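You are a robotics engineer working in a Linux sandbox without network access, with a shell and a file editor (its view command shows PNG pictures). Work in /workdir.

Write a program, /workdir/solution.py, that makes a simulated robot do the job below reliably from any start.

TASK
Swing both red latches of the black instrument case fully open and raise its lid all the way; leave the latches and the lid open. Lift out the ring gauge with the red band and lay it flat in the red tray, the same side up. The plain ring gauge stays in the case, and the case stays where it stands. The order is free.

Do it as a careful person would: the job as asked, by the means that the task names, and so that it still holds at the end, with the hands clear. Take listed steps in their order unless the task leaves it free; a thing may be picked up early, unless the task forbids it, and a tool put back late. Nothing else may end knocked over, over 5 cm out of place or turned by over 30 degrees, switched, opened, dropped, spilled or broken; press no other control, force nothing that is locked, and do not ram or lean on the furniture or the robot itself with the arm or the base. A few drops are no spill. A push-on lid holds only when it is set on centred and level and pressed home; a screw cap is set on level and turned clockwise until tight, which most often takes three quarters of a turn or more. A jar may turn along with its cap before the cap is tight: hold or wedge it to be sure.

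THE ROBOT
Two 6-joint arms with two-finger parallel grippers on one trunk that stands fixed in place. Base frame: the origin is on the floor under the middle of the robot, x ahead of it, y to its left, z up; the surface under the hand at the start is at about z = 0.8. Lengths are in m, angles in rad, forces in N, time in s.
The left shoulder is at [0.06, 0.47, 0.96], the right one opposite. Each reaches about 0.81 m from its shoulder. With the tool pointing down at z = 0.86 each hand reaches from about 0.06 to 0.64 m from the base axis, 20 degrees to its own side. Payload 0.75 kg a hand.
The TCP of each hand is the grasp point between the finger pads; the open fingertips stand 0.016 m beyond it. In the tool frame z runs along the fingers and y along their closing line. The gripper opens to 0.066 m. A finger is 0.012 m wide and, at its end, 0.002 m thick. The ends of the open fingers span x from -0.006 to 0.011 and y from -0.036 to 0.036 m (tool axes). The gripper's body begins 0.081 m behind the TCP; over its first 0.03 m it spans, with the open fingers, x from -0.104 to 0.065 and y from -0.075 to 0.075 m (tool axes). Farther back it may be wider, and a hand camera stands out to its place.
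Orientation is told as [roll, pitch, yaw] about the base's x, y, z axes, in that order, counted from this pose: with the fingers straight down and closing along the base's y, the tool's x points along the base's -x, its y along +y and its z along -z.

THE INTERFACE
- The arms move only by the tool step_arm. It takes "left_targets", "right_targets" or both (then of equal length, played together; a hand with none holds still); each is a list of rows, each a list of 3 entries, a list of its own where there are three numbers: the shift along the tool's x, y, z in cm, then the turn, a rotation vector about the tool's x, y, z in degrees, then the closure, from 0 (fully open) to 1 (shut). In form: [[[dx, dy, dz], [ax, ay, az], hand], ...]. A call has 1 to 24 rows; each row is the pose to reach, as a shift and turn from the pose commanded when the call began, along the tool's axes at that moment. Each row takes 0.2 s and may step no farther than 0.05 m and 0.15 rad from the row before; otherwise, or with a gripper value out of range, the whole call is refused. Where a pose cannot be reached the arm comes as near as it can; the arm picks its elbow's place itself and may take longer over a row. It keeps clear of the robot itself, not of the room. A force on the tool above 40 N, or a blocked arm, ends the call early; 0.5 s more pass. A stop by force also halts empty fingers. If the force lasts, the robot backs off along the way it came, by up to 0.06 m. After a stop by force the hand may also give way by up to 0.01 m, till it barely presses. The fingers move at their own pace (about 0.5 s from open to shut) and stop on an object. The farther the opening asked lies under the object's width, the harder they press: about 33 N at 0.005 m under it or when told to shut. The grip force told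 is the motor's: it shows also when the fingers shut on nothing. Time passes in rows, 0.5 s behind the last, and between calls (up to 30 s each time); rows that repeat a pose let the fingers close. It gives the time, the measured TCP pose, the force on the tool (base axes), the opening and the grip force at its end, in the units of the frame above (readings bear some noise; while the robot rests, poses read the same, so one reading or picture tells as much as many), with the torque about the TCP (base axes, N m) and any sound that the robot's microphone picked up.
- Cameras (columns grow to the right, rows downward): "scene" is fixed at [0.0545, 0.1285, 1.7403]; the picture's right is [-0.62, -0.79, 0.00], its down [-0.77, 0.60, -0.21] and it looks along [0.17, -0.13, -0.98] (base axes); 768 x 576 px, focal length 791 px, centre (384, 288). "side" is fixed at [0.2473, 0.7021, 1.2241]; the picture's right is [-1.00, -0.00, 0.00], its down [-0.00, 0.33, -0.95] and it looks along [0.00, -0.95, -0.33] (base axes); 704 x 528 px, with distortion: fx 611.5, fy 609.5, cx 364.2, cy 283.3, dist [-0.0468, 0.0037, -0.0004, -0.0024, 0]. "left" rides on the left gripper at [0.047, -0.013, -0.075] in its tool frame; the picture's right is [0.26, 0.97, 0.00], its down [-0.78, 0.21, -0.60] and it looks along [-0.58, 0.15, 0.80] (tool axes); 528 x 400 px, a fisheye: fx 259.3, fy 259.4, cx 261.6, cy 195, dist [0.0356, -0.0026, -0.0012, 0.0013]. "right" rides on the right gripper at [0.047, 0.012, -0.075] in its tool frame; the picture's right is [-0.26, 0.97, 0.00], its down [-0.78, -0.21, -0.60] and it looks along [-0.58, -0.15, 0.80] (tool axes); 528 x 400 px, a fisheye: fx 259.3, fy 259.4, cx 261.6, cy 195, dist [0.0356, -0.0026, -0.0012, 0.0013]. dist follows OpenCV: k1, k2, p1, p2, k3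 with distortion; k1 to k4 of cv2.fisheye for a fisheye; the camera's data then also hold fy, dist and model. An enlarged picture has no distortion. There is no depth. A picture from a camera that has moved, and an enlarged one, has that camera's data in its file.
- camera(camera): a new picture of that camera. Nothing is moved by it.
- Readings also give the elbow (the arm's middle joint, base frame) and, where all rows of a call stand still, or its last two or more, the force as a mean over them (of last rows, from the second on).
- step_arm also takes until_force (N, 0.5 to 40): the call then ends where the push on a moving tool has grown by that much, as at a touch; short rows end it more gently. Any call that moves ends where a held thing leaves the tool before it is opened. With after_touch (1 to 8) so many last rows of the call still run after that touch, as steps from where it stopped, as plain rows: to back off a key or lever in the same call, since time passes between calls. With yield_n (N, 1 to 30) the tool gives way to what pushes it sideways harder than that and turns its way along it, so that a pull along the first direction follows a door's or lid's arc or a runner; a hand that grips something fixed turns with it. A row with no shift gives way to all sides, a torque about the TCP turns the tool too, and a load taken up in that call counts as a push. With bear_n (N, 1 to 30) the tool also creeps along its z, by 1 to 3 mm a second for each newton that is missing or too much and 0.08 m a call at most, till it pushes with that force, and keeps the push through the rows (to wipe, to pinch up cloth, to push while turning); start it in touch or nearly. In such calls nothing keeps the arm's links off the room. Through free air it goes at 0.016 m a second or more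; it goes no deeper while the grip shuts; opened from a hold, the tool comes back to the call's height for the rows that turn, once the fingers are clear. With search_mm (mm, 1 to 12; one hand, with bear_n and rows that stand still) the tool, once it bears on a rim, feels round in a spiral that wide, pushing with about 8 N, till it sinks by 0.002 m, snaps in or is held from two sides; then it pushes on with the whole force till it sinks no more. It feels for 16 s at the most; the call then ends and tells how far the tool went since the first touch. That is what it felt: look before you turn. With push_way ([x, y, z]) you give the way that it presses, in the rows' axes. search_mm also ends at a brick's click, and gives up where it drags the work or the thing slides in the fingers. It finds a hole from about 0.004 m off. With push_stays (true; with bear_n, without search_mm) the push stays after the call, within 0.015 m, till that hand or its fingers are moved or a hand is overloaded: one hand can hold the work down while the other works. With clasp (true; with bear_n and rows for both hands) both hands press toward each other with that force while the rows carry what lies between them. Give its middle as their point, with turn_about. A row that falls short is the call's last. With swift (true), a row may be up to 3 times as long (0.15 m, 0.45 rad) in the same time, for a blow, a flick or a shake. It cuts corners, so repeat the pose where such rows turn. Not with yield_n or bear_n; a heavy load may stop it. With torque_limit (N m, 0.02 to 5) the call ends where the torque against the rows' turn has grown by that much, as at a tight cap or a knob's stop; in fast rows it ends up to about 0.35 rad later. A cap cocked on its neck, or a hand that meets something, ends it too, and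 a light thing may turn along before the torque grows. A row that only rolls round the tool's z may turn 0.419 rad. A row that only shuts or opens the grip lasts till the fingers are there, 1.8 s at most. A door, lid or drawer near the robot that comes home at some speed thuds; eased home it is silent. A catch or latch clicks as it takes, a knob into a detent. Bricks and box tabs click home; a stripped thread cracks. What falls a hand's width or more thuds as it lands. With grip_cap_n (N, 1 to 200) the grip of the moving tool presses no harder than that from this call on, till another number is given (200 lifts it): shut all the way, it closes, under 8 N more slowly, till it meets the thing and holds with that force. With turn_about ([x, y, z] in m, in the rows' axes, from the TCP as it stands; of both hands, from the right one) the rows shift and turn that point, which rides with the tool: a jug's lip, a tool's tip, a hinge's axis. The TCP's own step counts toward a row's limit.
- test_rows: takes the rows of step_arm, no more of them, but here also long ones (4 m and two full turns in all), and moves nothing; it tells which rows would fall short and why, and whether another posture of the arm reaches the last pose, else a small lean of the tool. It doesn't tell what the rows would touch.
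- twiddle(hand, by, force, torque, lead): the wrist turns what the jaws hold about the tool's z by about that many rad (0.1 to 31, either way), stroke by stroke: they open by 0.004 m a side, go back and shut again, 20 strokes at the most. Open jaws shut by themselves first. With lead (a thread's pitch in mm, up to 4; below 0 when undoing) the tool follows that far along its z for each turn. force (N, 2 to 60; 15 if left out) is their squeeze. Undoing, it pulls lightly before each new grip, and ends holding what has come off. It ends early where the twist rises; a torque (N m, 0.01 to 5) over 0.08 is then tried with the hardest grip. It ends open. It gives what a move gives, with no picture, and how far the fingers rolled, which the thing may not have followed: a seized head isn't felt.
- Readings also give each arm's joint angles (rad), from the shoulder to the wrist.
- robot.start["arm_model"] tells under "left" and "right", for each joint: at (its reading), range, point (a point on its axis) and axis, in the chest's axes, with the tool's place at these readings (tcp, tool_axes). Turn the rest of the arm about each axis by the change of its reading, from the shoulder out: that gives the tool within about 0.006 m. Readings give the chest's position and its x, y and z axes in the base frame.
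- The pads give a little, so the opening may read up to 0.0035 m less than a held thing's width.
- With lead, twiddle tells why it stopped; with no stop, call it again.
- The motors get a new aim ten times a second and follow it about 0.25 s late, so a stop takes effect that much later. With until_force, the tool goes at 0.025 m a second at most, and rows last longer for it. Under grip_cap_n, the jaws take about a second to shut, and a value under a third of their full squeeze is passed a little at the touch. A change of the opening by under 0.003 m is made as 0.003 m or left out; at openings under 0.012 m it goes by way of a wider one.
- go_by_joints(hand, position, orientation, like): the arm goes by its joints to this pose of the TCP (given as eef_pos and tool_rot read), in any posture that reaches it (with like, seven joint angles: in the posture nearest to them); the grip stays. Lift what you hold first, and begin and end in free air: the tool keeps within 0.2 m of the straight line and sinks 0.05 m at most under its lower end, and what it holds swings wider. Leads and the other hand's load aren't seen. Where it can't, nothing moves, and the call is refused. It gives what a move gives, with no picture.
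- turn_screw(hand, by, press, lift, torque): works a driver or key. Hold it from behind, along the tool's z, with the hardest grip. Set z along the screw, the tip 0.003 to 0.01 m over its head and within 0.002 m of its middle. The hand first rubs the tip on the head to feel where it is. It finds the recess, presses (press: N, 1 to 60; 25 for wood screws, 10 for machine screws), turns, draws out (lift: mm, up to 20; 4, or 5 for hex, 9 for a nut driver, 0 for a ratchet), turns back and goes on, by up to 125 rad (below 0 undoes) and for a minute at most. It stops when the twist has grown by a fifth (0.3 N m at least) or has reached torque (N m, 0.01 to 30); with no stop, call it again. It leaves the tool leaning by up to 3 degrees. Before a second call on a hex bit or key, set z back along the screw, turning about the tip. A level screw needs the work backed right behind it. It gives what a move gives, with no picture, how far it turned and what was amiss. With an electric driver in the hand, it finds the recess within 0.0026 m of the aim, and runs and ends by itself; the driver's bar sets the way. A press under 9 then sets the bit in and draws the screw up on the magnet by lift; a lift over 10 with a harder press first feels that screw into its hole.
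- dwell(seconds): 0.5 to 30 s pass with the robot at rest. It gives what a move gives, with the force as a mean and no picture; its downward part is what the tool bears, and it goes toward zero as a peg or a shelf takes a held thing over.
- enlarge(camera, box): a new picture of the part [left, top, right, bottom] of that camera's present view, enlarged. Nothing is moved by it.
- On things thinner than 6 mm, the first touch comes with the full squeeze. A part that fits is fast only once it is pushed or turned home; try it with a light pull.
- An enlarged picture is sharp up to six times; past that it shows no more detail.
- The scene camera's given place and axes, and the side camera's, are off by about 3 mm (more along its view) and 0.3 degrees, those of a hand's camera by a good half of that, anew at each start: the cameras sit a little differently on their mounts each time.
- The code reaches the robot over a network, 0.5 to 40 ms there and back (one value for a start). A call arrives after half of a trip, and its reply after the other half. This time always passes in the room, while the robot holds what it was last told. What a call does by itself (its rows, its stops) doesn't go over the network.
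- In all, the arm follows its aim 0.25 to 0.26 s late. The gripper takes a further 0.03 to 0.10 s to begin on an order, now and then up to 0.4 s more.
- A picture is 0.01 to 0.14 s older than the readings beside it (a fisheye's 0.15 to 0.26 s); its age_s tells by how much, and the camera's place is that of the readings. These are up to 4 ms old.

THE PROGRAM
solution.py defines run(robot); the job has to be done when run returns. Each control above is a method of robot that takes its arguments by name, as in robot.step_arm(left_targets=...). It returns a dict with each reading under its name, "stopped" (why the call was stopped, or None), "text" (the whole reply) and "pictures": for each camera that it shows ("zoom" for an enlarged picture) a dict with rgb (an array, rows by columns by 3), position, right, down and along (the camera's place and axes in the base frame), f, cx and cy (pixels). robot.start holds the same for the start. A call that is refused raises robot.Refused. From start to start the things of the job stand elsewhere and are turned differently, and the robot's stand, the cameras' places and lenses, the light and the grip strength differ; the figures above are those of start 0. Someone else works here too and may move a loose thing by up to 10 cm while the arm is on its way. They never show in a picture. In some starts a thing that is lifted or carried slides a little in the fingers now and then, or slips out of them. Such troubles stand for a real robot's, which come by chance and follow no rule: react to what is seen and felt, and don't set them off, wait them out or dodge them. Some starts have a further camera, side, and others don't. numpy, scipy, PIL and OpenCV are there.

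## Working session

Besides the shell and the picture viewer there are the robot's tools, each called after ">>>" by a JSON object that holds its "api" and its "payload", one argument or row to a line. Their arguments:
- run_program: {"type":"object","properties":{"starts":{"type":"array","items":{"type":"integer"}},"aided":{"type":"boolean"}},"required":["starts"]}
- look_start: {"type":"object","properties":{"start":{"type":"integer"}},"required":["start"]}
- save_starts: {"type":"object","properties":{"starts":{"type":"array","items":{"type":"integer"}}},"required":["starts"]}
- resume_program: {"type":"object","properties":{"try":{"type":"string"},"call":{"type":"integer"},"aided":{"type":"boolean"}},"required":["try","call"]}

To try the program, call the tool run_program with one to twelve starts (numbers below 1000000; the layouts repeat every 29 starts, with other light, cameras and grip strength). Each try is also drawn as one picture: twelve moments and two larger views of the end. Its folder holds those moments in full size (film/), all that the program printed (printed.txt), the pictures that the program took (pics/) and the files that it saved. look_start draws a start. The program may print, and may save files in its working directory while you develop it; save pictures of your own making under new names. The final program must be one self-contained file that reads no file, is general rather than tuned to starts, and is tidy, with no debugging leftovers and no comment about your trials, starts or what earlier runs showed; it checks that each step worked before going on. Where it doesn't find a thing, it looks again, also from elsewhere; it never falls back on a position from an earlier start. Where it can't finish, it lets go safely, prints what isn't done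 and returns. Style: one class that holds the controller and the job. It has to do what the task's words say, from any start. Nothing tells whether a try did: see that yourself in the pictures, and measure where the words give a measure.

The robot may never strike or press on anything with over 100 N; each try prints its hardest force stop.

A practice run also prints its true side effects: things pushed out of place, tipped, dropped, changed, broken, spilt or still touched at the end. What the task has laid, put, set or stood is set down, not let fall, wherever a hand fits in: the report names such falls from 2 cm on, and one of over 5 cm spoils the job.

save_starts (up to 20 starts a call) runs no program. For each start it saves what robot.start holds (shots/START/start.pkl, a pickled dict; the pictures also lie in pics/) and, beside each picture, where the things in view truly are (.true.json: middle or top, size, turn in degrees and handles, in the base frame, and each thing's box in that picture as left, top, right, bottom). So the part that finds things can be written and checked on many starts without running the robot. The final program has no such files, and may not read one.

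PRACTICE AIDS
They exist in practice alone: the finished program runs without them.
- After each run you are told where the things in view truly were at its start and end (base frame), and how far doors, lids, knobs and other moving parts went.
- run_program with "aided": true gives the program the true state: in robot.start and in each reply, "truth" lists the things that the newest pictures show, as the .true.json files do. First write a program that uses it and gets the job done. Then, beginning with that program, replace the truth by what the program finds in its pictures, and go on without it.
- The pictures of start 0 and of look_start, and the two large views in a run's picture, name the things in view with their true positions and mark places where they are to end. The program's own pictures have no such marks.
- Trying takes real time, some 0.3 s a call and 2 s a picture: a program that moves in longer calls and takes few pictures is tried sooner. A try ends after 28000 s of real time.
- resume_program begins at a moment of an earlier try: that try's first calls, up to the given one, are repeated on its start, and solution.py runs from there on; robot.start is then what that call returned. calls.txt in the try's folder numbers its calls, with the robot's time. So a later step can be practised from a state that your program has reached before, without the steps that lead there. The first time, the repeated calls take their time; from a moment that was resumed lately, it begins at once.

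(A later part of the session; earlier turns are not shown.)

```bash
cd /workdir; wc -l dev/job.py; sed -n 1,330p dev/job.py
```

```text
1074 dev/job.py
"""Open the instrument case and move the red-banded ring gauge into the red tray."""
import contextlib
import itertools

import cv2
import numpy as np
from scipy.ndimage import map_coordinates
from scipy.optimize import least_squares, minimize
from scipy.spatial.transform import Rotation

MM = 0.001
UP = np.array([0.0, 0.0, 1.0])
HANDS = ("left", "right")
SIDE = {"left": 1, "right": -1}

# The robot. Points on the fingers are given in the tool's axes.
JOINTS = [0, 1, 3, 4, 5, 6]
JOINT_LAG = np.radians([[-0.15, -1.4, -0.35, -0.05, -0.1, -0.1], [0.15, 0.5, 0.4, 0.05, 0.1, 0.1]])
JOINT_STIFFNESS = np.array([43, 265, 227, 11, 37, 10])
POINTING_DOWN = np.diag([-1.0, 1.0, -1.0])
ARM_REACH = 0.597
EASY_REACH = 0.52
BLOCKED = 0.018
WRIST_TO_TCP = 0.2
OPENING = 0.066
NOSE = np.array([-1.6, 0, 16]) * MM
HEEL = np.array([7.7, 0, 16]) * MM
PAD = np.array([3, 0, 9]) * MM
FINGER_EDGES = np.array([[[14.07, 11.09, -10], [7.66, 4.19, 15.88]],
                         [[7.66, 0, 15.88], [-1.64, 0, 16.02]],
                         [[-1.64, 0, 16.02], [-10.46, 2.3, -10]]]) * MM

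# The case. Its origin lies between the latch pivots; x points to the hinge, y to the left.
BENCH_Z = 0.8
PIVOT_Z = BENCH_Z + 0.019
WALL_Z = BENCH_Z + 0.036
LATCH_SPACING = 0.184
LATCH_OPEN = 80
KEEPER_WIDTH = 0.024
CASE_MIDDLE = np.array([94, 0, 0]) * MM
CASE_SIZE = np.array([180, 240]) * MM
HINGE = np.array([184, 0, 17]) * MM
LID_OPEN = 100

# The ring gauge, whose band runs round its middle, and the tray.
RING_RADIUS = 0.03
BAND_RADIUS = 0.0303
RING_WEIGHT = 3.5
BAND_Z = BENCH_Z + 0.014
CARRY_Z = WALL_Z + 0.021
APPROACH = (0.022, 0.012)
TRAY_SIZE = np.array([140, 110]) * MM
TRAY_RIM_Z = BENCH_Z + 0.025


class CaseJob:
    """Controller for the two arms and their cameras, and the job done with them."""

    def __init__(self, robot):
        self.robot = robot
        self.now = robot.start
        self.model = robot.start["arm_model"]
        self.chest = np.array(robot.start["chest position"])
        self.sent = {hand: self.reading(hand) for hand in HANDS}
        self.aim_joints = {hand: self.joints(hand) for hand in HANDS}
        self.lag = {hand: JOINT_LAG.copy() for hand in HANDS}
        self.sense = {hand: np.ones(6, int) for hand in HANDS}
        self.closure = dict.fromkeys(HANDS, 0.0)
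        self.load = dict.fromkeys(HANDS, 0.0)
        self.finger_views = {hand: [] for hand in HANDS}
        self.finger_votes = dict.fromkeys(HANDS, 0.0)
        self.camera_error = {hand: np.zeros(3) for hand in HANDS}
        # What the looks at the latches refine: both arms' joint offsets, and the case's x, y and yaw.
        self.estimate = np.zeros(15)
        self.spread = np.diag(np.r_[np.full(12, np.radians(1.5)), np.ones(3)] ** 2)
        self.case_origin = np.zeros(3)
        self.latch_shape = self.latch_parts()
        self.latch_angle = dict.fromkeys(HANDS, 0.0)
        self.latch_touched = dict.fromkeys(HANDS, False)
        self.tray = np.zeros(3)
        self.hand_shape = self.hand_points()
        self.undone = ["the left latch", "the right latch", "the lid", "the ring gauge"]

    # ------------------------------------------------------------------ geometry

    @staticmethod
    def turn(axis, degrees):
        return Rotation.from_euler(axis, degrees, degrees=True).as_matrix()

    def tool(self, lean, yaw):
        """Tool axes with the fingers leaning forward from straight down, heading along yaw."""
        return self.turn("z", yaw) @ self.turn("y", -lean) @ POINTING_DOWN

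    @property
    def case_yaw(self):
        return np.degrees(self.estimate[14])

    def case_axes(self, pitch=0.0):
        return self.turn("z", self.case_yaw) @ self.turn("y", pitch)

    def on_case(self, point):
        return self.case_origin + self.case_axes() @ point

    def pivot(self, side):
        return self.on_case([0, SIDE[side] * LATCH_SPACING / 2, 0])

    @staticmethod
    def other(hand):
        return HANDS[hand == "left"]

    def shoulder(self, hand):
        return self.chest + self.model[hand]["point"][1]

    def stretch(self, hand, position, axes):
        """Distance from shoulder to wrist that a tool pose needs."""
        return np.linalg.norm(position - WRIST_TO_TCP * axes[:, 2] - self.shoulder(hand))

    def nearer_hand(self, point):
        return min(HANDS, key=lambda hand: np.linalg.norm(point - self.shoulder(hand)))

    # ------------------------------------------------------------------ the arms

    def forward(self, hand, joints):
        """TCP, tool axes and Jacobian at these joint angles."""
        model = self.model[hand]
        frame, origin, ways, points = np.eye(3), self.chest, [], []
        for index, angle in zip(JOINTS, joints):
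            axis, point = np.array(model["axis"][index]), np.array(model["point"][index])
            ways.append(frame @ axis)
            points.append(origin + frame @ point)
            frame = frame @ cv2.Rodrigues(axis / np.linalg.norm(axis) * (angle - model["at"][index]))[0]
            origin = points[-1] - frame @ point
        position = origin + frame @ model["tcp"]
        axes = Rotation.from_matrix(frame @ np.transpose(model["tool_axes"])).as_matrix()
        return position, axes, np.hstack([np.cross(ways, position - points), ways]).T

    def inverse(self, hand, position, axes, joints):
        """Joint angles near the given ones that bring the tool as near to the pose as can be."""
        low, high = np.array(self.model[hand]["range"])[JOINTS].T
        for _ in range(12):
            here, frame, jacobian = self.forward(hand, joints)
            error = np.r_[position - here, Rotation.from_matrix(axes @ frame.T).as_rotvec()]
            if np.linalg.norm(error) < 2e-5:
                break
            step = np.linalg.solve(jacobian.T @ jacobian + 1e-4 * np.eye(6), jacobian.T @ error)
            joints = np.clip(joints + step / max(1, np.abs(step).max() / 0.2), low + 0.06, high - 0.06)
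        return joints

    def offsets(self, hand):
        first = 6 * HANDS.index(hand)
        return self.estimate[first:first + 6]

    def reading(self, hand):
        axes = Rotation.from_euler("xyz", self.now[hand + "_tool_rot"]).as_matrix() @ POINTING_DOWN
        return np.array(self.now[hand + "_eef_pos"]), axes

    def joints(self, hand):
        return self.inverse(hand, *self.reading(hand), np.array(self.now[hand + "_joint angles"])[JOINTS])

    def pose(self, hand):
        """Where the tool is: its reading, corrected for the joint offsets."""
        return self.forward(hand, self.joints(hand) + self.offsets(hand))[:2]

    def aim(self, hand):
        """Where the tool is meant to be."""
        return self.forward(hand, self.aim_joints[hand] + self.offsets(hand))[:2]

    def trailing(self, hand):
        return np.linalg.norm(self.aim(hand)[0] - self.pose(hand)[0])

    def width(self, hand):
        return self.now[hand + "_width"]

    @staticmethod
    def line(start, end, step, most_turn):
        """Evenly spaced poses after start, up to end."""
        spin = Rotation.from_matrix(end[1] @ start[1].T).as_rotvec()
        count = int(max(np.linalg.norm(end[0] - start[0]) / step, np.linalg.norm(spin) / most_turn)) + 1
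        return [(start[0] + share * (end[0] - start[0]), Rotation.from_rotvec(share * spin).as_matrix() @ start[1])
                for share in np.arange(1, count + 1) / count]

    def command(self, hand):
        """The pose to order so that each joint, trailing by its friction and its load, rests at its aim."""
        joints = self.aim_joints[hand]
        sag = self.load[hand] * self.forward(hand, joints)[2][2] / JOINT_STIFFNESS
        return self.forward(hand, joints + sag + self.lag[hand][self.sense[hand], range(6)])[:2]

    def send(self, hand, commands):
        """Order the poses one after another; false if the robot stopped on the way."""
        poses = [self.sent[hand]]
        for pose in commands:
            poses += self.line(poses[-1], pose, 0.048, 0.145)
        poses = poses[1:] + poses[-1:]
        for first in range(0, len(poses), 24):
            part = poses[first:first + 24]
            origin, frame = self.sent[hand]
            rows = [[(100 * frame.T @ (position - origin)).tolist(),
                     Rotation.from_matrix(frame.T @ axes).as_rotvec(degrees=True).tolist(),
                     self.closure[hand]] for position, axes in part]
            self.now = self.robot.step_arm(**{hand + "_targets": rows})
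            self.sent[hand] = part[-1]
            if self.now["stopped"]:
                self.resume(hand)
                return False
        return True

    def resume(self, hand):
        """After a stop, go on from where the hand is."""
        self.sent[hand] = self.reading(hand)
        self.aim_joints[hand] = self.joints(hand)
        self.lag[hand] = JOINT_LAG.copy()

    def play(self, hand, poses):
        """Run the tool through the poses."""
        commands = []
        for position, axes in poses:
            before = self.aim_joints[hand]
            after = self.inverse(hand, position, axes, before + self.offsets(hand)) - self.offsets(hand)
            self.sense[hand] = np.where(abs(after - before) > 5e-4, after > before, self.sense[hand])
            self.aim_joints[hand] = after
            commands.append(self.command(hand))
        return self.send(hand, commands)

    def move(self, hand, position, axes, step=0.025):
        """Go along a straight line, slowing down at its end."""
        poses = [self.aim(hand)] + self.line(self.aim(hand), (position, axes), step, 0.11)
        return self.play(hand, poses[1:-1] + self.line(poses[-2], poses[-1], step / 2.5, 0.045))

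    def shift(self, hand, offset, step=0.015):
        position, axes = self.aim(hand)
        return self.move(hand, position + offset, axes, step)

    def settle(self, hand, rounds, tolerance=0.9 * MM):
        """Learn how far each joint trails and close the gap to the aim; false if something is in the way."""
        for _ in range(rounds):
            if self.trailing(hand) < tolerance:
                break
            if self.trailing(hand) > BLOCKED:
                return False
            error = self.aim_joints[hand] - self.joints(hand)
            self.lag[hand][self.sense[hand], range(6)] += 0.8 * error
            self.lag[hand] = np.clip(self.lag[hand], JOINT_LAG - 0.025, JOINT_LAG + 0.025)
            self.sense[hand] = np.where(abs(error) > 1e-3, error > 0, self.sense[hand])
            if not self.send(hand, [self.command(hand)]):
                return False
        return True

    def go(self, hand, position, axes, rounds=1, step=0.025):
        return self.move(hand, position, axes, step) and self.settle(hand, rounds)

    def swing(self, hand, centre, degrees, step=4):
        """Turn the hand rigidly about the line through centre along the case's y."""
        position, axes = self.aim(hand)
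        count = int(abs(degrees) / step) + 1
        turns = [self.case_axes(degrees * k / count) @ self.case_axes().T for k in range(1, count + 1)]
        return self.play(hand, [(centre + turn @ (position - centre), turn @ axes) for turn in turns])

    def grip(self, hand, closure):
        self.closure[hand] = closure
        self.send(hand, [self.sent[hand]])
        return self.width(hand)

    def change_posture(self, hand, position, axes, wrist):
        """Go by the joints to a pose, with the three wrist joints near the given angles."""
        joints = np.r_[self.aim_joints[hand][:3], wrist]
        for _ in range(4):
            joints = self.inverse(hand, position, axes, joints)
        self.aim_joints[hand] = joints - self.offsets(hand)
        self.sent[hand] = position, axes = self.forward(hand, self.aim_joints[hand])[:2]
        self.now = self.robot.go_by_joints(
            hand=hand, position=position.tolist(), like=np.insert(self.aim_joints[hand], 2, 0).tolist(),
            orientation=Rotation.from_matrix(axes @ POINTING_DOWN).as_euler("xyz").tolist())
        if self.now["stopped"]:
            self.resume(hand)
            raise RuntimeError(f"the {hand} arm was stopped on its way")

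    def wrist_bent_up(self, hand):
        return self.aim_joints[hand][4] < 0

    def sideways_stand(self, hand):
        """A pose in free air from which the hand can reach sideways with its wrist bent up."""
        return np.array([0.29, 0.14 * SIDE[hand], 1.0]), self.tool(75, -70 * SIDE[hand])

    def park(self, hand):
        """Draw the empty hand back over the gap in front of the bench, on its own side."""
        position, axes = self.aim(hand)
        rest = np.array([0.22, 0.42 * SIDE[hand], 1.1]), self.tool(10, -20 * SIDE[hand])
        if np.linalg.norm(position - rest[0]) < 0.04:
            return
        self.closure[hand] = 0.0
        if self.wrist_bent_up(hand):
            stand, axes = self.sideways_stand(hand)
            self.move(hand, np.r_[position[:2], 0.96], axes)
            self.move(hand, stand, axes, 0.035)
            self.change_posture(hand, *rest, [0, 1.5, 0])
            return
        if position[2] < 0.95:
            self.move(hand, np.array([position[0] - 0.04, position[1], 0.97]), axes)
        self.move(hand, *rest, 0.035)

    # ------------------------------------------------------------------ cameras

    @staticmethod
    def project(view, points):
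        offsets = np.atleast_2d(points) - view["position"]
        x, y, z = offsets @ view["right"], offsets @ view["down"], offsets @ view["along"]
        if view.get("model") == "fisheye":
            radius = np.hypot(x, y) + 1e-12
            angle = np.arctan2(radius, z)
            scale = angle * np.polyval([*view["dist"][::-1], 1], angle ** 2) / radius
        else:
            scale = 1 / z
        return np.stack([view["cx"] + view["f"] * x * scale,
                         view["cy"] + view.get("fy", view["f"]) * y * scale], -1)

    @staticmethod
    def rays(view, pixels):
        flat = (np.atleast_2d(pixels) - [view["cx"], view["cy"]]) / [view["f"], view.get("fy", view["f"])]
        if view.get("model") == "fisheye":
            radius = np.linalg.norm(flat, axis=1) + 1e-12
            angle = radius
            for _ in range(8):
                angle = radius / np.polyval([*view["dist"][::-1], 1], angle ** 2)
            local = np.c_[flat * (np.sin(angle) / radius)[:, None], np.cos(angle)]
        else:
            if "dist" in view:
                flat = cv2.undistortPoints(flat[:, None], np.eye(3), np.array(view["dist"]))[:, 0]
            local = np.c_[flat, np.ones(len(flat))]
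        world = local @ np.array([view["right"], view["down"], view["along"]])
        return world / np.linalg.norm(world, axis=1, keepdims=True)
```

```bash
cd /workdir; sed -n 330,700p dev/job.py
```

```text
        return world / np.linalg.norm(world, axis=1, keepdims=True)

    def on_level(self, view, pixels, z):
        """Where the pixels' rays meet the level plane at height z."""
        rays = self.rays(view, pixels)
        return view["position"] + rays * ((z - view["position"][2]) / np.minimum(rays[:, 2:], -1e-3))

    def corrected(self, camera, picture):
        """The picture with the place and axes that its camera truly has."""
        view = dict(picture, position=np.array(picture["position"], float))
        if camera in HANDS:
            (read, read_axes), (position, axes) = self.reading(camera), self.pose(camera)
            view["position"] = position + axes @ (read_axes.T @ (view["position"] - read) - self.camera_error[camera])
            view.update({key: axes @ read_axes.T @ view[key] for key in ("right", "down", "along")})
        return view

    def look(self, camera, calibrate=False):
        picture = self.robot.camera(camera=camera)["pictures"][camera]
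        if calibrate:
            self.calibrate(camera, picture)
        return self.corrected(camera, picture)

    def enlarge(self, camera, view, point, half):
        """An enlarged picture round the point, which the given view shows."""
        rows, columns = view["rgb"].shape[:2]
        u, v = np.clip(self.project(view, point)[0], half, [columns - half, rows - half]).astype(int).tolist()
        reply = self.robot.enlarge(camera=camera, box=[u - half, v - half, u + half, v + half])
        return self.corrected(camera, reply["pictures"]["zoom"])

    def calibrate(self, hand, picture):
        """Find how the hand's camera sits on its mount from the finger edges that it sees."""
        position, axes = self.reading(hand)
        points, along, sides = [], [], []
        for side, (start, end) in itertools.product((-1, 1), FINGER_EDGES):
            for share in np.linspace(0.12, 0.9, 14 if abs(end[2] - start[2]) > 0.01 else 8):
                point = start + share * (end - start) + [0, self.width(hand) / 2, 0]
                points.append(position + axes @ (point * [1, side, 1]))
                along.append(axes @ ((end - start) * [1, side, 1]))
                sides.append([side])
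        points = np.array(points)
        way = self.project(picture, points + 0.03 * np.array(along)) - self.project(picture, points)
        normal = way[:, ::-1] * [-1, 1] * sides / np.linalg.norm(way, axis=1, keepdims=True)
        grey = cv2.GaussianBlur(picture["rgb"].mean(2, dtype=np.float32), (0, 0), 0.8)
        slopes = np.gradient(grey)[::-1]

        def score(errors):
            moved = points + (np.atleast_2d(errors) * MM @ axes.T)[:, None]
            where = self.project(picture, moved.reshape(-1, 3)).T[::-1]
            edge = sum(map_coordinates(slope, where, order=1).reshape(-1, len(points)) * part
                       for slope, part in zip(slopes, normal.T))
            return (np.sign(edge) * np.log1p(np.abs(edge) / 3.6)).mean(1)

        grid = np.array(list(itertools.product(range(-7, 8), repeat=3)), float)
        self.finger_views[hand].append(score)
        self.finger_votes[hand] = self.finger_votes[hand] + score(grid)
        best = grid[np.argmax(self.finger_votes[hand])]
        fit = minimize(lambda error: -sum(view(error)[0] for view in self.finger_views[hand]), best,
                       method="Nelder-Mead",
                       options=dict(xatol=0.03, fatol=1e-3, initial_simplex=best + 0.6 * np.eye(4, 3)))
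        self.camera_error[hand] = fit.x * MM

    def lookouts(self):
        """Pictures of the bench from one place after another, with the arms out of the way."""
        for hand in HANDS:
            self.park(hand)
        yield self.look("scene")
        for y, hand in itertools.product((0.2, 0.0), HANDS):
            self.move(hand, np.array([0.22, y * SIDE[hand], 1.03]), self.tool(0, 0))
            view = self.look(hand)
            self.park(hand)
            yield view

    @staticmethod
    def redness(view):
        image = cv2.GaussianBlur(view["rgb"].astype(np.float32), (0, 0), 0.7)
        excess = image[..., 0] - image[..., 1:].max(2)
        return excess, (excess > 35) & (excess > 0.3 * image[..., 0])

    def red_patches(self, view, least):
        """Outlines of the red patches with at least so many pixels."""
        excess, mask = self.redness(view)
        _, labels, stats, _ = cv2.connectedComponentsWithStats(mask.astype(np.uint8))
        outlines = []
        for label in np.flatnonzero(stats[1:, 4] >= least) + 1:
            x, y, wide, high, _ = stats[label]
            corner = np.maximum([x - 4, y - 4], 0)
            window = np.s_[corner[1]:y + high + 4, corner[0]:x + wide + 4]
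            patch = labels[window] == label
            values = excess[window] / np.percentile(excess[window][patch], 70)
            fine = cv2.resize(values * cv2.dilate(patch.astype(np.uint8), np.ones((5, 5))), None, fx=4, fy=4) > 0.52
            contours, _ = cv2.findContours(fine.astype(np.uint8), cv2.RETR_EXTERNAL, cv2.CHAIN_APPROX_SIMPLE)
            areas = np.array([cv2.contourArea(contour) for contour in contours])
            outline = np.vstack(list(itertools.compress(contours, areas >= 0.12 * areas.max())))
            outlines.append((outline[:, 0] + 0.5) / 4 - 0.5 + corner)
        return outlines

    # ------------------------------------------------------------------ the case

    @staticmethod
    def latch_parts():
        """Points that span the plate, the hook and the pin of a shut latch, from its pivot."""
        ball = np.array([way for way in itertools.product((-1, 0, 1), repeat=3) if any(way)], float)
        ball /= np.linalg.norm(ball, axis=1, keepdims=True)
        plate = np.array(list(itertools.product((-6.2, -4.6), (-12.3, 12.3), (-2.35, 33.1))))
        hook = list(itertools.product((-6.2, 4), (-14, 14), (27.4, 34.85)))
        pin = [(3.4 * np.cos(angle), y, 3.4 * np.sin(angle))
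               for angle in np.arange(12) * np.pi / 6 for y in (-13.9, 13.9)]
        return [np.reshape(part, (-1, 3)) * MM for part in (plate[:, None] + 1.7 * ball, hook, pin)]

    def latch_middle(self, side):
        """The middle of a latch as it now stands, from its pivot."""
        return self.case_axes(-self.latch_angle[side]) @ np.array([-3, 0, 18]) * MM

    def latch_pair(self, view):
        """The case's x, y and yaw from two latch-sized red patches that stand as its latches do."""
        spots = []
        for outline in self.red_patches(view, 25):
            spot = {}
            for side in HANDS:
                middle = self.latch_middle(side)
                flat = self.on_level(view, outline, PIVOT_Z + middle[2])
                spot[side] = (flat.min(0) + flat.max(0)) / 2 - middle
            if 0.018 < np.ptp(flat, axis=0).max() < 0.08:
                spots.append(spot)
        best, least = None, 16
        for left, right in itertools.permutations(spots, 2):
            span = left["left"] - right["right"]
            yaw = np.arctan2(-span[0], span[1])
            cost = ((np.linalg.norm(span) - LATCH_SPACING) / 0.005) ** 2 + (yaw / 0.19) ** 2
            if cost < least:
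                best, least = np.r_[(left["left"] + right["right"])[:2] / 2, yaw], cost
        return best

    def find_case(self):
        for view in self.lookouts():
            found = self.latch_pair(view)
            if found is not None:
                self.estimate[12:] = found
                self.spread[12:], self.spread[:, 12:] = 0, 0
                self.doubt_case(*((0.03, 4) if view.get("model") == "fisheye" else (0.008, 0.8)))
                self.case_origin = np.r_[found[:2], PIVOT_Z]
                return
        raise RuntimeError("the case was not found")

    def doubt_case(self, distance, degrees):
        """Allow for the case having shifted and turned by about so much."""
        self.spread[12:, 12:] += np.diag([distance, distance, np.radians(degrees)]) ** 2

    def latch_pixels(self, view, side, guess, points):
        """Where latch points show, for a guess of its shift (mm) and its roll, opening angle and yaw."""
        axes = self.case_axes() @ self.turn("yxz", [-guess[4], guess[3], guess[5]])
        return self.project(view, points @ axes.T + self.pivot(side) + guess[:3] * MM)

    def latch_outline(self, view, side, guess):
        """The latch's shadow in the view, latch points along its outline, and the outline's normals there."""
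        shadow, points, normals = np.zeros(view["rgb"].shape[:2], np.uint8), [], []
        for part in self.latch_shape:
            pixels = self.latch_pixels(view, side, guess, part)
            hull = cv2.convexHull(pixels.astype(np.float32), returnPoints=False)[:, 0]
            cv2.fillConvexPoly(shadow, np.round(pixels[hull]).astype(np.int32), 1)
            for first, second in zip(hull, np.roll(hull, -1)):
                way = pixels[second] - pixels[first]
                count = min(round(np.linalg.norm(way) / 6), 60)
                points += [part[first] + (k + 0.5) / count * (part[second] - part[first]) for k in range(count)]
                normals += [way[::-1] * [1, -1] / np.linalg.norm(way)] * count
        points, normals = np.array(points), np.array(normals)
        outside = self.latch_pixels(view, side, guess, points) + 2.5 * normals
        on_bracket = (abs(points) < [0.0035, 0.0095, 0.0035]).all(1)
        free = (map_coordinates(shadow, outside.T[::-1], order=0) == 0) & ~on_bracket
        return shadow, points[free], normals[free]

    def match_latch(self, view, side, excess, angle):
        """How well a latch opened by this angle covers something red, and a guess of its place there."""
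        guess = np.array([0, 0, 0, 0, angle, 0.0])
        shadow = self.latch_outline(view, side, guess)[0][::4, ::4].astype(np.float32)
        stencil = 2 * shadow - cv2.dilate(shadow, np.ones((9, 9)))
        glare = view["rgb"][::4, ::4, 0] > 240
        evidence = np.clip(excess[::4, ::4] / 50 - 0.5, np.where(glare, 0.1, -0.5), 0.5).astype(np.float32)
        scores = cv2.matchTemplate(np.pad(evidence, 60), stencil, cv2.TM_CCORR)
        _, score, _, place = cv2.minMaxLoc(scores)
        middle = self.pivot(side) + self.latch_middle(side)
        ray = self.rays(view, self.project(view, middle) + 4 * (np.array(place) - 60))[0]
        guess[:3] = (view["position"] + ray * np.linalg.norm(middle - view["position"]) - middle) / MM
        return score, guess

    def snap_latch(self, view, side, excess, guess):
        """Draw the latch's outline onto the edges of the red; gives the share that lies on one, and the fit."""
        bright = cv2.GaussianBlur(view["rgb"][..., 0].astype(np.float32), (0, 0), 0.7)
        for reach in (30, 22, 16, 12, 8, 5, 4):
            _, points, normals = self.latch_outline(view, side, guess)
            steps = np.arange(-reach, reach + 0.1, 0.5)
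            probes = self.latch_pixels(view, side, guess, points)[:, None] + steps[:, None] * normals[:, None]

            def sample(image, outward):
                return map_coordinates(image, (probes + outward * normals[:, None]).T[::-1], order=1, mode="nearest").T

            fall = np.maximum(1.5 * (sample(excess, -1.5) - sample(excess, 1.5)),
                              (sample(bright, -1.5) - sample(bright, 1.5)) * (sample(bright, -5) > 215))
            fall *= 1 - 0.8 * np.tanh(np.maximum(sample(excess, 5), 0) / 50)
            best = np.arange(len(points)), np.argmax(fall * (1 - 0.4 * (steps / reach) ** 2), axis=1)
            edge = fall[best] > 15

            def residuals(x):
                misses = np.sum((self.latch_pixels(view, side, x, points) - probes[best]) * normals, axis=1)
                return np.r_[misses[edge] / (0.5 + reach / 8), x[:3] / 25, x[[3, 5]] / 4, (x[4] - guess[4]) / 20]

            guess = least_squares(residuals, guess, loss="cauchy", max_nfev=12).x
        return np.sum(abs(residuals(guess)[:-6]) < 1.5) / max(len(points), 60), guess

    def fit_latch(self, view, side):
        """Pivot, and roll, opening angle and yaw in the case's axes, of the latch in a close view."""
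        excess, _ = self.redness(view)
        angles = range(0, LATCH_OPEN + 1, 10) if self.latch_touched[side] else (-4, 0, 4)
        matches = [self.match_latch(view, side, excess, angle) for angle in angles]
        best, most = None, 0.65
        for _, guess in sorted(matches, key=lambda match: -match[0]):
            share, fit = self.snap_latch(view, side, excess, guess)
            if share > most and (abs(fit[:5] - [0, 0, 0, 0, LATCH_OPEN / 2]) < [45, 45, 19, 9, 50]).all():
                best, most = (self.pivot(side) + fit[:3] * MM, fit[3:]), share
            if most > 0.93:
                break
        self.last = most
        return best

    def sight_latch(self, hand, side, calibrate=False):
        """Measure a latch with the hand's camera, and refine the case's place and the joint offsets."""
        view = self.enlarge(hand, self.look(hand, calibrate), self.pivot(side) + self.latch_middle(side), 80)
        found = self.fit_latch(view, side)
        if found is None:
            return False
        pivot, (roll, angle, yaw) = found
        position, _, jacobian = self.forward(hand, self.joints(hand) + self.offsets(hand))
        sway = np.vstack([jacobian[:3] + np.cross(jacobian[3:].T, pivot - position).T,
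                          self.case_axes().T @ jacobian[3:]])
        arm = self.pivot(side) - self.case_origin
        columns = 6 * HANDS.index(hand) + np.arange(6)
        effect = np.zeros((6, 15))
        effect[:, columns] = -sway
        effect[:2, 12:14], effect[:3, 14], effect[5, 14] = np.eye(2), np.cross(UP, arm), 1
        surprise = np.r_[pivot - arm - [*self.estimate[12:14], PIVOT_Z], np.radians([roll, -angle, yaw])]
        noise = np.diag(np.r_[np.array([0.8, 0.8, 1.2]) * MM,
                              np.radians([0.7, 1000 if self.latch_touched[side] else 1, 0.9])] ** 2)
        if surprise @ np.linalg.solve(effect @ self.spread @ effect.T + noise, surprise) > 35:
            self.doubt_case(0.03, 8)
        gain = self.spread @ effect.T @ np.linalg.inv(effect @ self.spread @ effect.T + noise)
        change = gain @ surprise
        self.estimate = self.estimate + change
        self.spread = self.spread - gain @ effect @ self.spread
        moved = sway @ change[columns]
        self.case_origin = self.case_origin + pivot + moved[:3] - self.pivot(side)
        self.latch_angle[side] = angle - np.degrees(moved[4]) if self.latch_touched[side] else 0.0
        return True

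    def beside(self, side, spot, point=NOSE, twist=0):
        """A pose of that side's hand, reaching along the case's front from its end.

        It brings a point of the finger next to the case to a spot given in mm from the latch's
        pivot, with y toward the case's end; twist rolls the finger's upper edge off the case.
        """
        sign = SIDE[side]
        axes = self.tool(55, self.case_yaw - 70 * sign) @ self.turn("z", sign * twist)
        finger = point + [0, sign * OPENING * (1 - self.closure[side]) / 2, 0]
        return self.pivot(side) + self.case_axes() @ (np.multiply(spot, [1, sign, 1]) * MM) - axes @ finger, axes

    def watch_latch(self, side):
        """Bring that side's hand beside the latch and measure it from above and from its own level."""
        self.closure[side] = 0.0
        arriving = not self.wrist_bent_up(side)
        if arriving:
            self.park(self.other(side))
            self.park(side)
            stand, axes = self.sideways_stand(side)
            self.change_posture(side, stand, axes, [-1, -0.7, 0.7])
            self.look(side, calibrate=True)
            self.move(side, self.beside(side, [0, 45, 130])[0], axes, 0.035)
        self.go(side, *self.beside(side, [0, 45, 60]), 0)
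        return self.sight_latch(side, side, arriving)

    def pry_latch(self, side, height):
        """Slide a fingertip into the slot behind the latch and twist it there, as one would a coin."""
        if not (self.go(side, *self.beside(side, [-2, 36, height]), 1, 0.015) and self.sight_latch(side, side)):
            return
        self.closure[side] = 0.72
        if self.go(side, *self.beside(side, [0, 23, height]), 3, 0.01):
            self.latch_touched[side] = True
            slide = [self.beside(side, [1, y, height]) for y in np.linspace(20, 6, 6)]
            twist = [self.beside(side, [min(angle / 8 - 0.8, 3.5), 11, height - 7.6], HEEL, angle)
                     for angle in range(0, 55, 4)]
            if self.play(side, slide):
                self.play(side, twist)
            self.doubt_case(0.002, 0.7)
        self.move(side, *self.beside(side, [-2, 36, height + 10]), 0.01)

    def sweep_latch(self, side):
        """Take the loose latch down to its stop with a fingertip on its inner face."""
        self.closure[side] = 0.4
        if self.go(side, *self.beside(side, [-2, 28, 16]), 2, 0.015):
            self.play(side, [self.beside(side, spot) for spot in (
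                [-2, 20, 16], [-2, 13, 15], [-2, 7, 15], [-2, 6, 15], [-5, 6, 14], [-8, 6, 13], [-11, 6, 12],
                [-14, 6, 11], [-16, 6, 9], [-18, 5, 7], [-19, 4, 4], [-19, 3, 1])])
            self.doubt_case(0.002, 0.7)
        self.shift(side, self.case_axes() @ [0, 0.026 * SIDE[side], 0.016], 0.012)

    def open_latch(self, side):
        heights = itertools.cycle((15, 17, 13))
        swept = False
        for _ in range(9):
            if not self.watch_latch(side):
                self.find_case()
            elif self.latch_angle[side] < 7:
                self.pry_latch(side, next(heights))
            elif self.latch_angle[side] < LATCH_OPEN - 2.5 or not swept:
                self.sweep_latch(side)
                swept = True
            else:
                self.undone.remove(f"the {side} latch")
                return
        if self.latch_angle[side] < LATCH_OPEN / 2:
            raise RuntimeError(f"the {side} latch does not open")

    # ------------------------------------------------------------------ the lid

    def before_latch(self, hand, spot, lean):
        """A pose facing the case, with the fingertips at a spot given in mm from that hand's latch pivot."""
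        axes = self.tool(lean, self.case_yaw)
        return self.pivot(hand) + self.case_axes() @ spot * MM - axes @ NOSE, axes

    def hover_latch(self, hand, spot, lean, closure=0.0):
        self.closure[hand] = closure
        self.go(hand, *self.before_latch(hand, spot, lean))
        return self.sight_latch(hand, hand, calibrate=not closure)

    def pinch_keeper(self, hand):
        """Close the fingers on both sides of the keeper, the lid's lug behind that hand's latch."""
        if not (self.hover_latch(hand, [-15, 0, 65], 10) and self.hover_latch(hand, [-15, 0, 65], 45)
                and self.hover_latch(hand, [-5, 0, 37], 45, 0.25)):
            return False
        reached = self.go(hand, *self.before_latch(hand, [3.5, 0, 23], 45), 3, 0.015)
        self.doubt_case(0.004, 1.5)
        return reached and abs(self.grip(hand, 1.0) - KEEPER_WIDTH) < 4 * MM

    def lift_lid(self, hand):
        """Lift the lid part of the way by its keeper; its hinge then holds it."""
        held = (self.pinch_keeper(hand)
                and self.swing(hand, self.on_case(HINGE), 38, 3)
                and self.width(hand) > KEEPER_WIDTH - 4 * MM)
        self.grip(hand, 0.0)
        self.shift(hand, self.case_axes() @ [-0.05, 0, 0.01])
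        return held

    def lid_angle(self, point):
        """How far the lid is open if its inner face passes through the point."""
        local = self.case_axes().T @ (point - self.on_case(HINGE))
        return np.degrees(np.arctan2(local[2], -local[0]))

    def push_lid(self, hand, start, end):
        """Push the lid on from inside with the shut fingertips, and tell where these got to."""
        hinge = self.on_case(HINGE + [0, SIDE[hand] * 0.055, 0])
        axes = self.tool(72, self.case_yaw)

        def spot(angle, radius=0.16, gap=0.0):
            return hinge + self.case_axes(angle) @ [-radius, 0, -gap] - axes @ NOSE, axes

        self.closure[hand] = 0.97
        if start < 60:
            self.go(hand, *spot(start, 0.215, 0.025))
            self.move(hand, *spot(start, 0.16, 0.025), 0.015)
        else:
            self.go(hand, *spot(start, 0.16, 0.025))
        self.play(hand, [spot(angle) for angle in (*np.arange(start - 5, end - 7, 3), *np.linspace(end - 6, end, 7))])
        position, axes = self.pose(hand)
```

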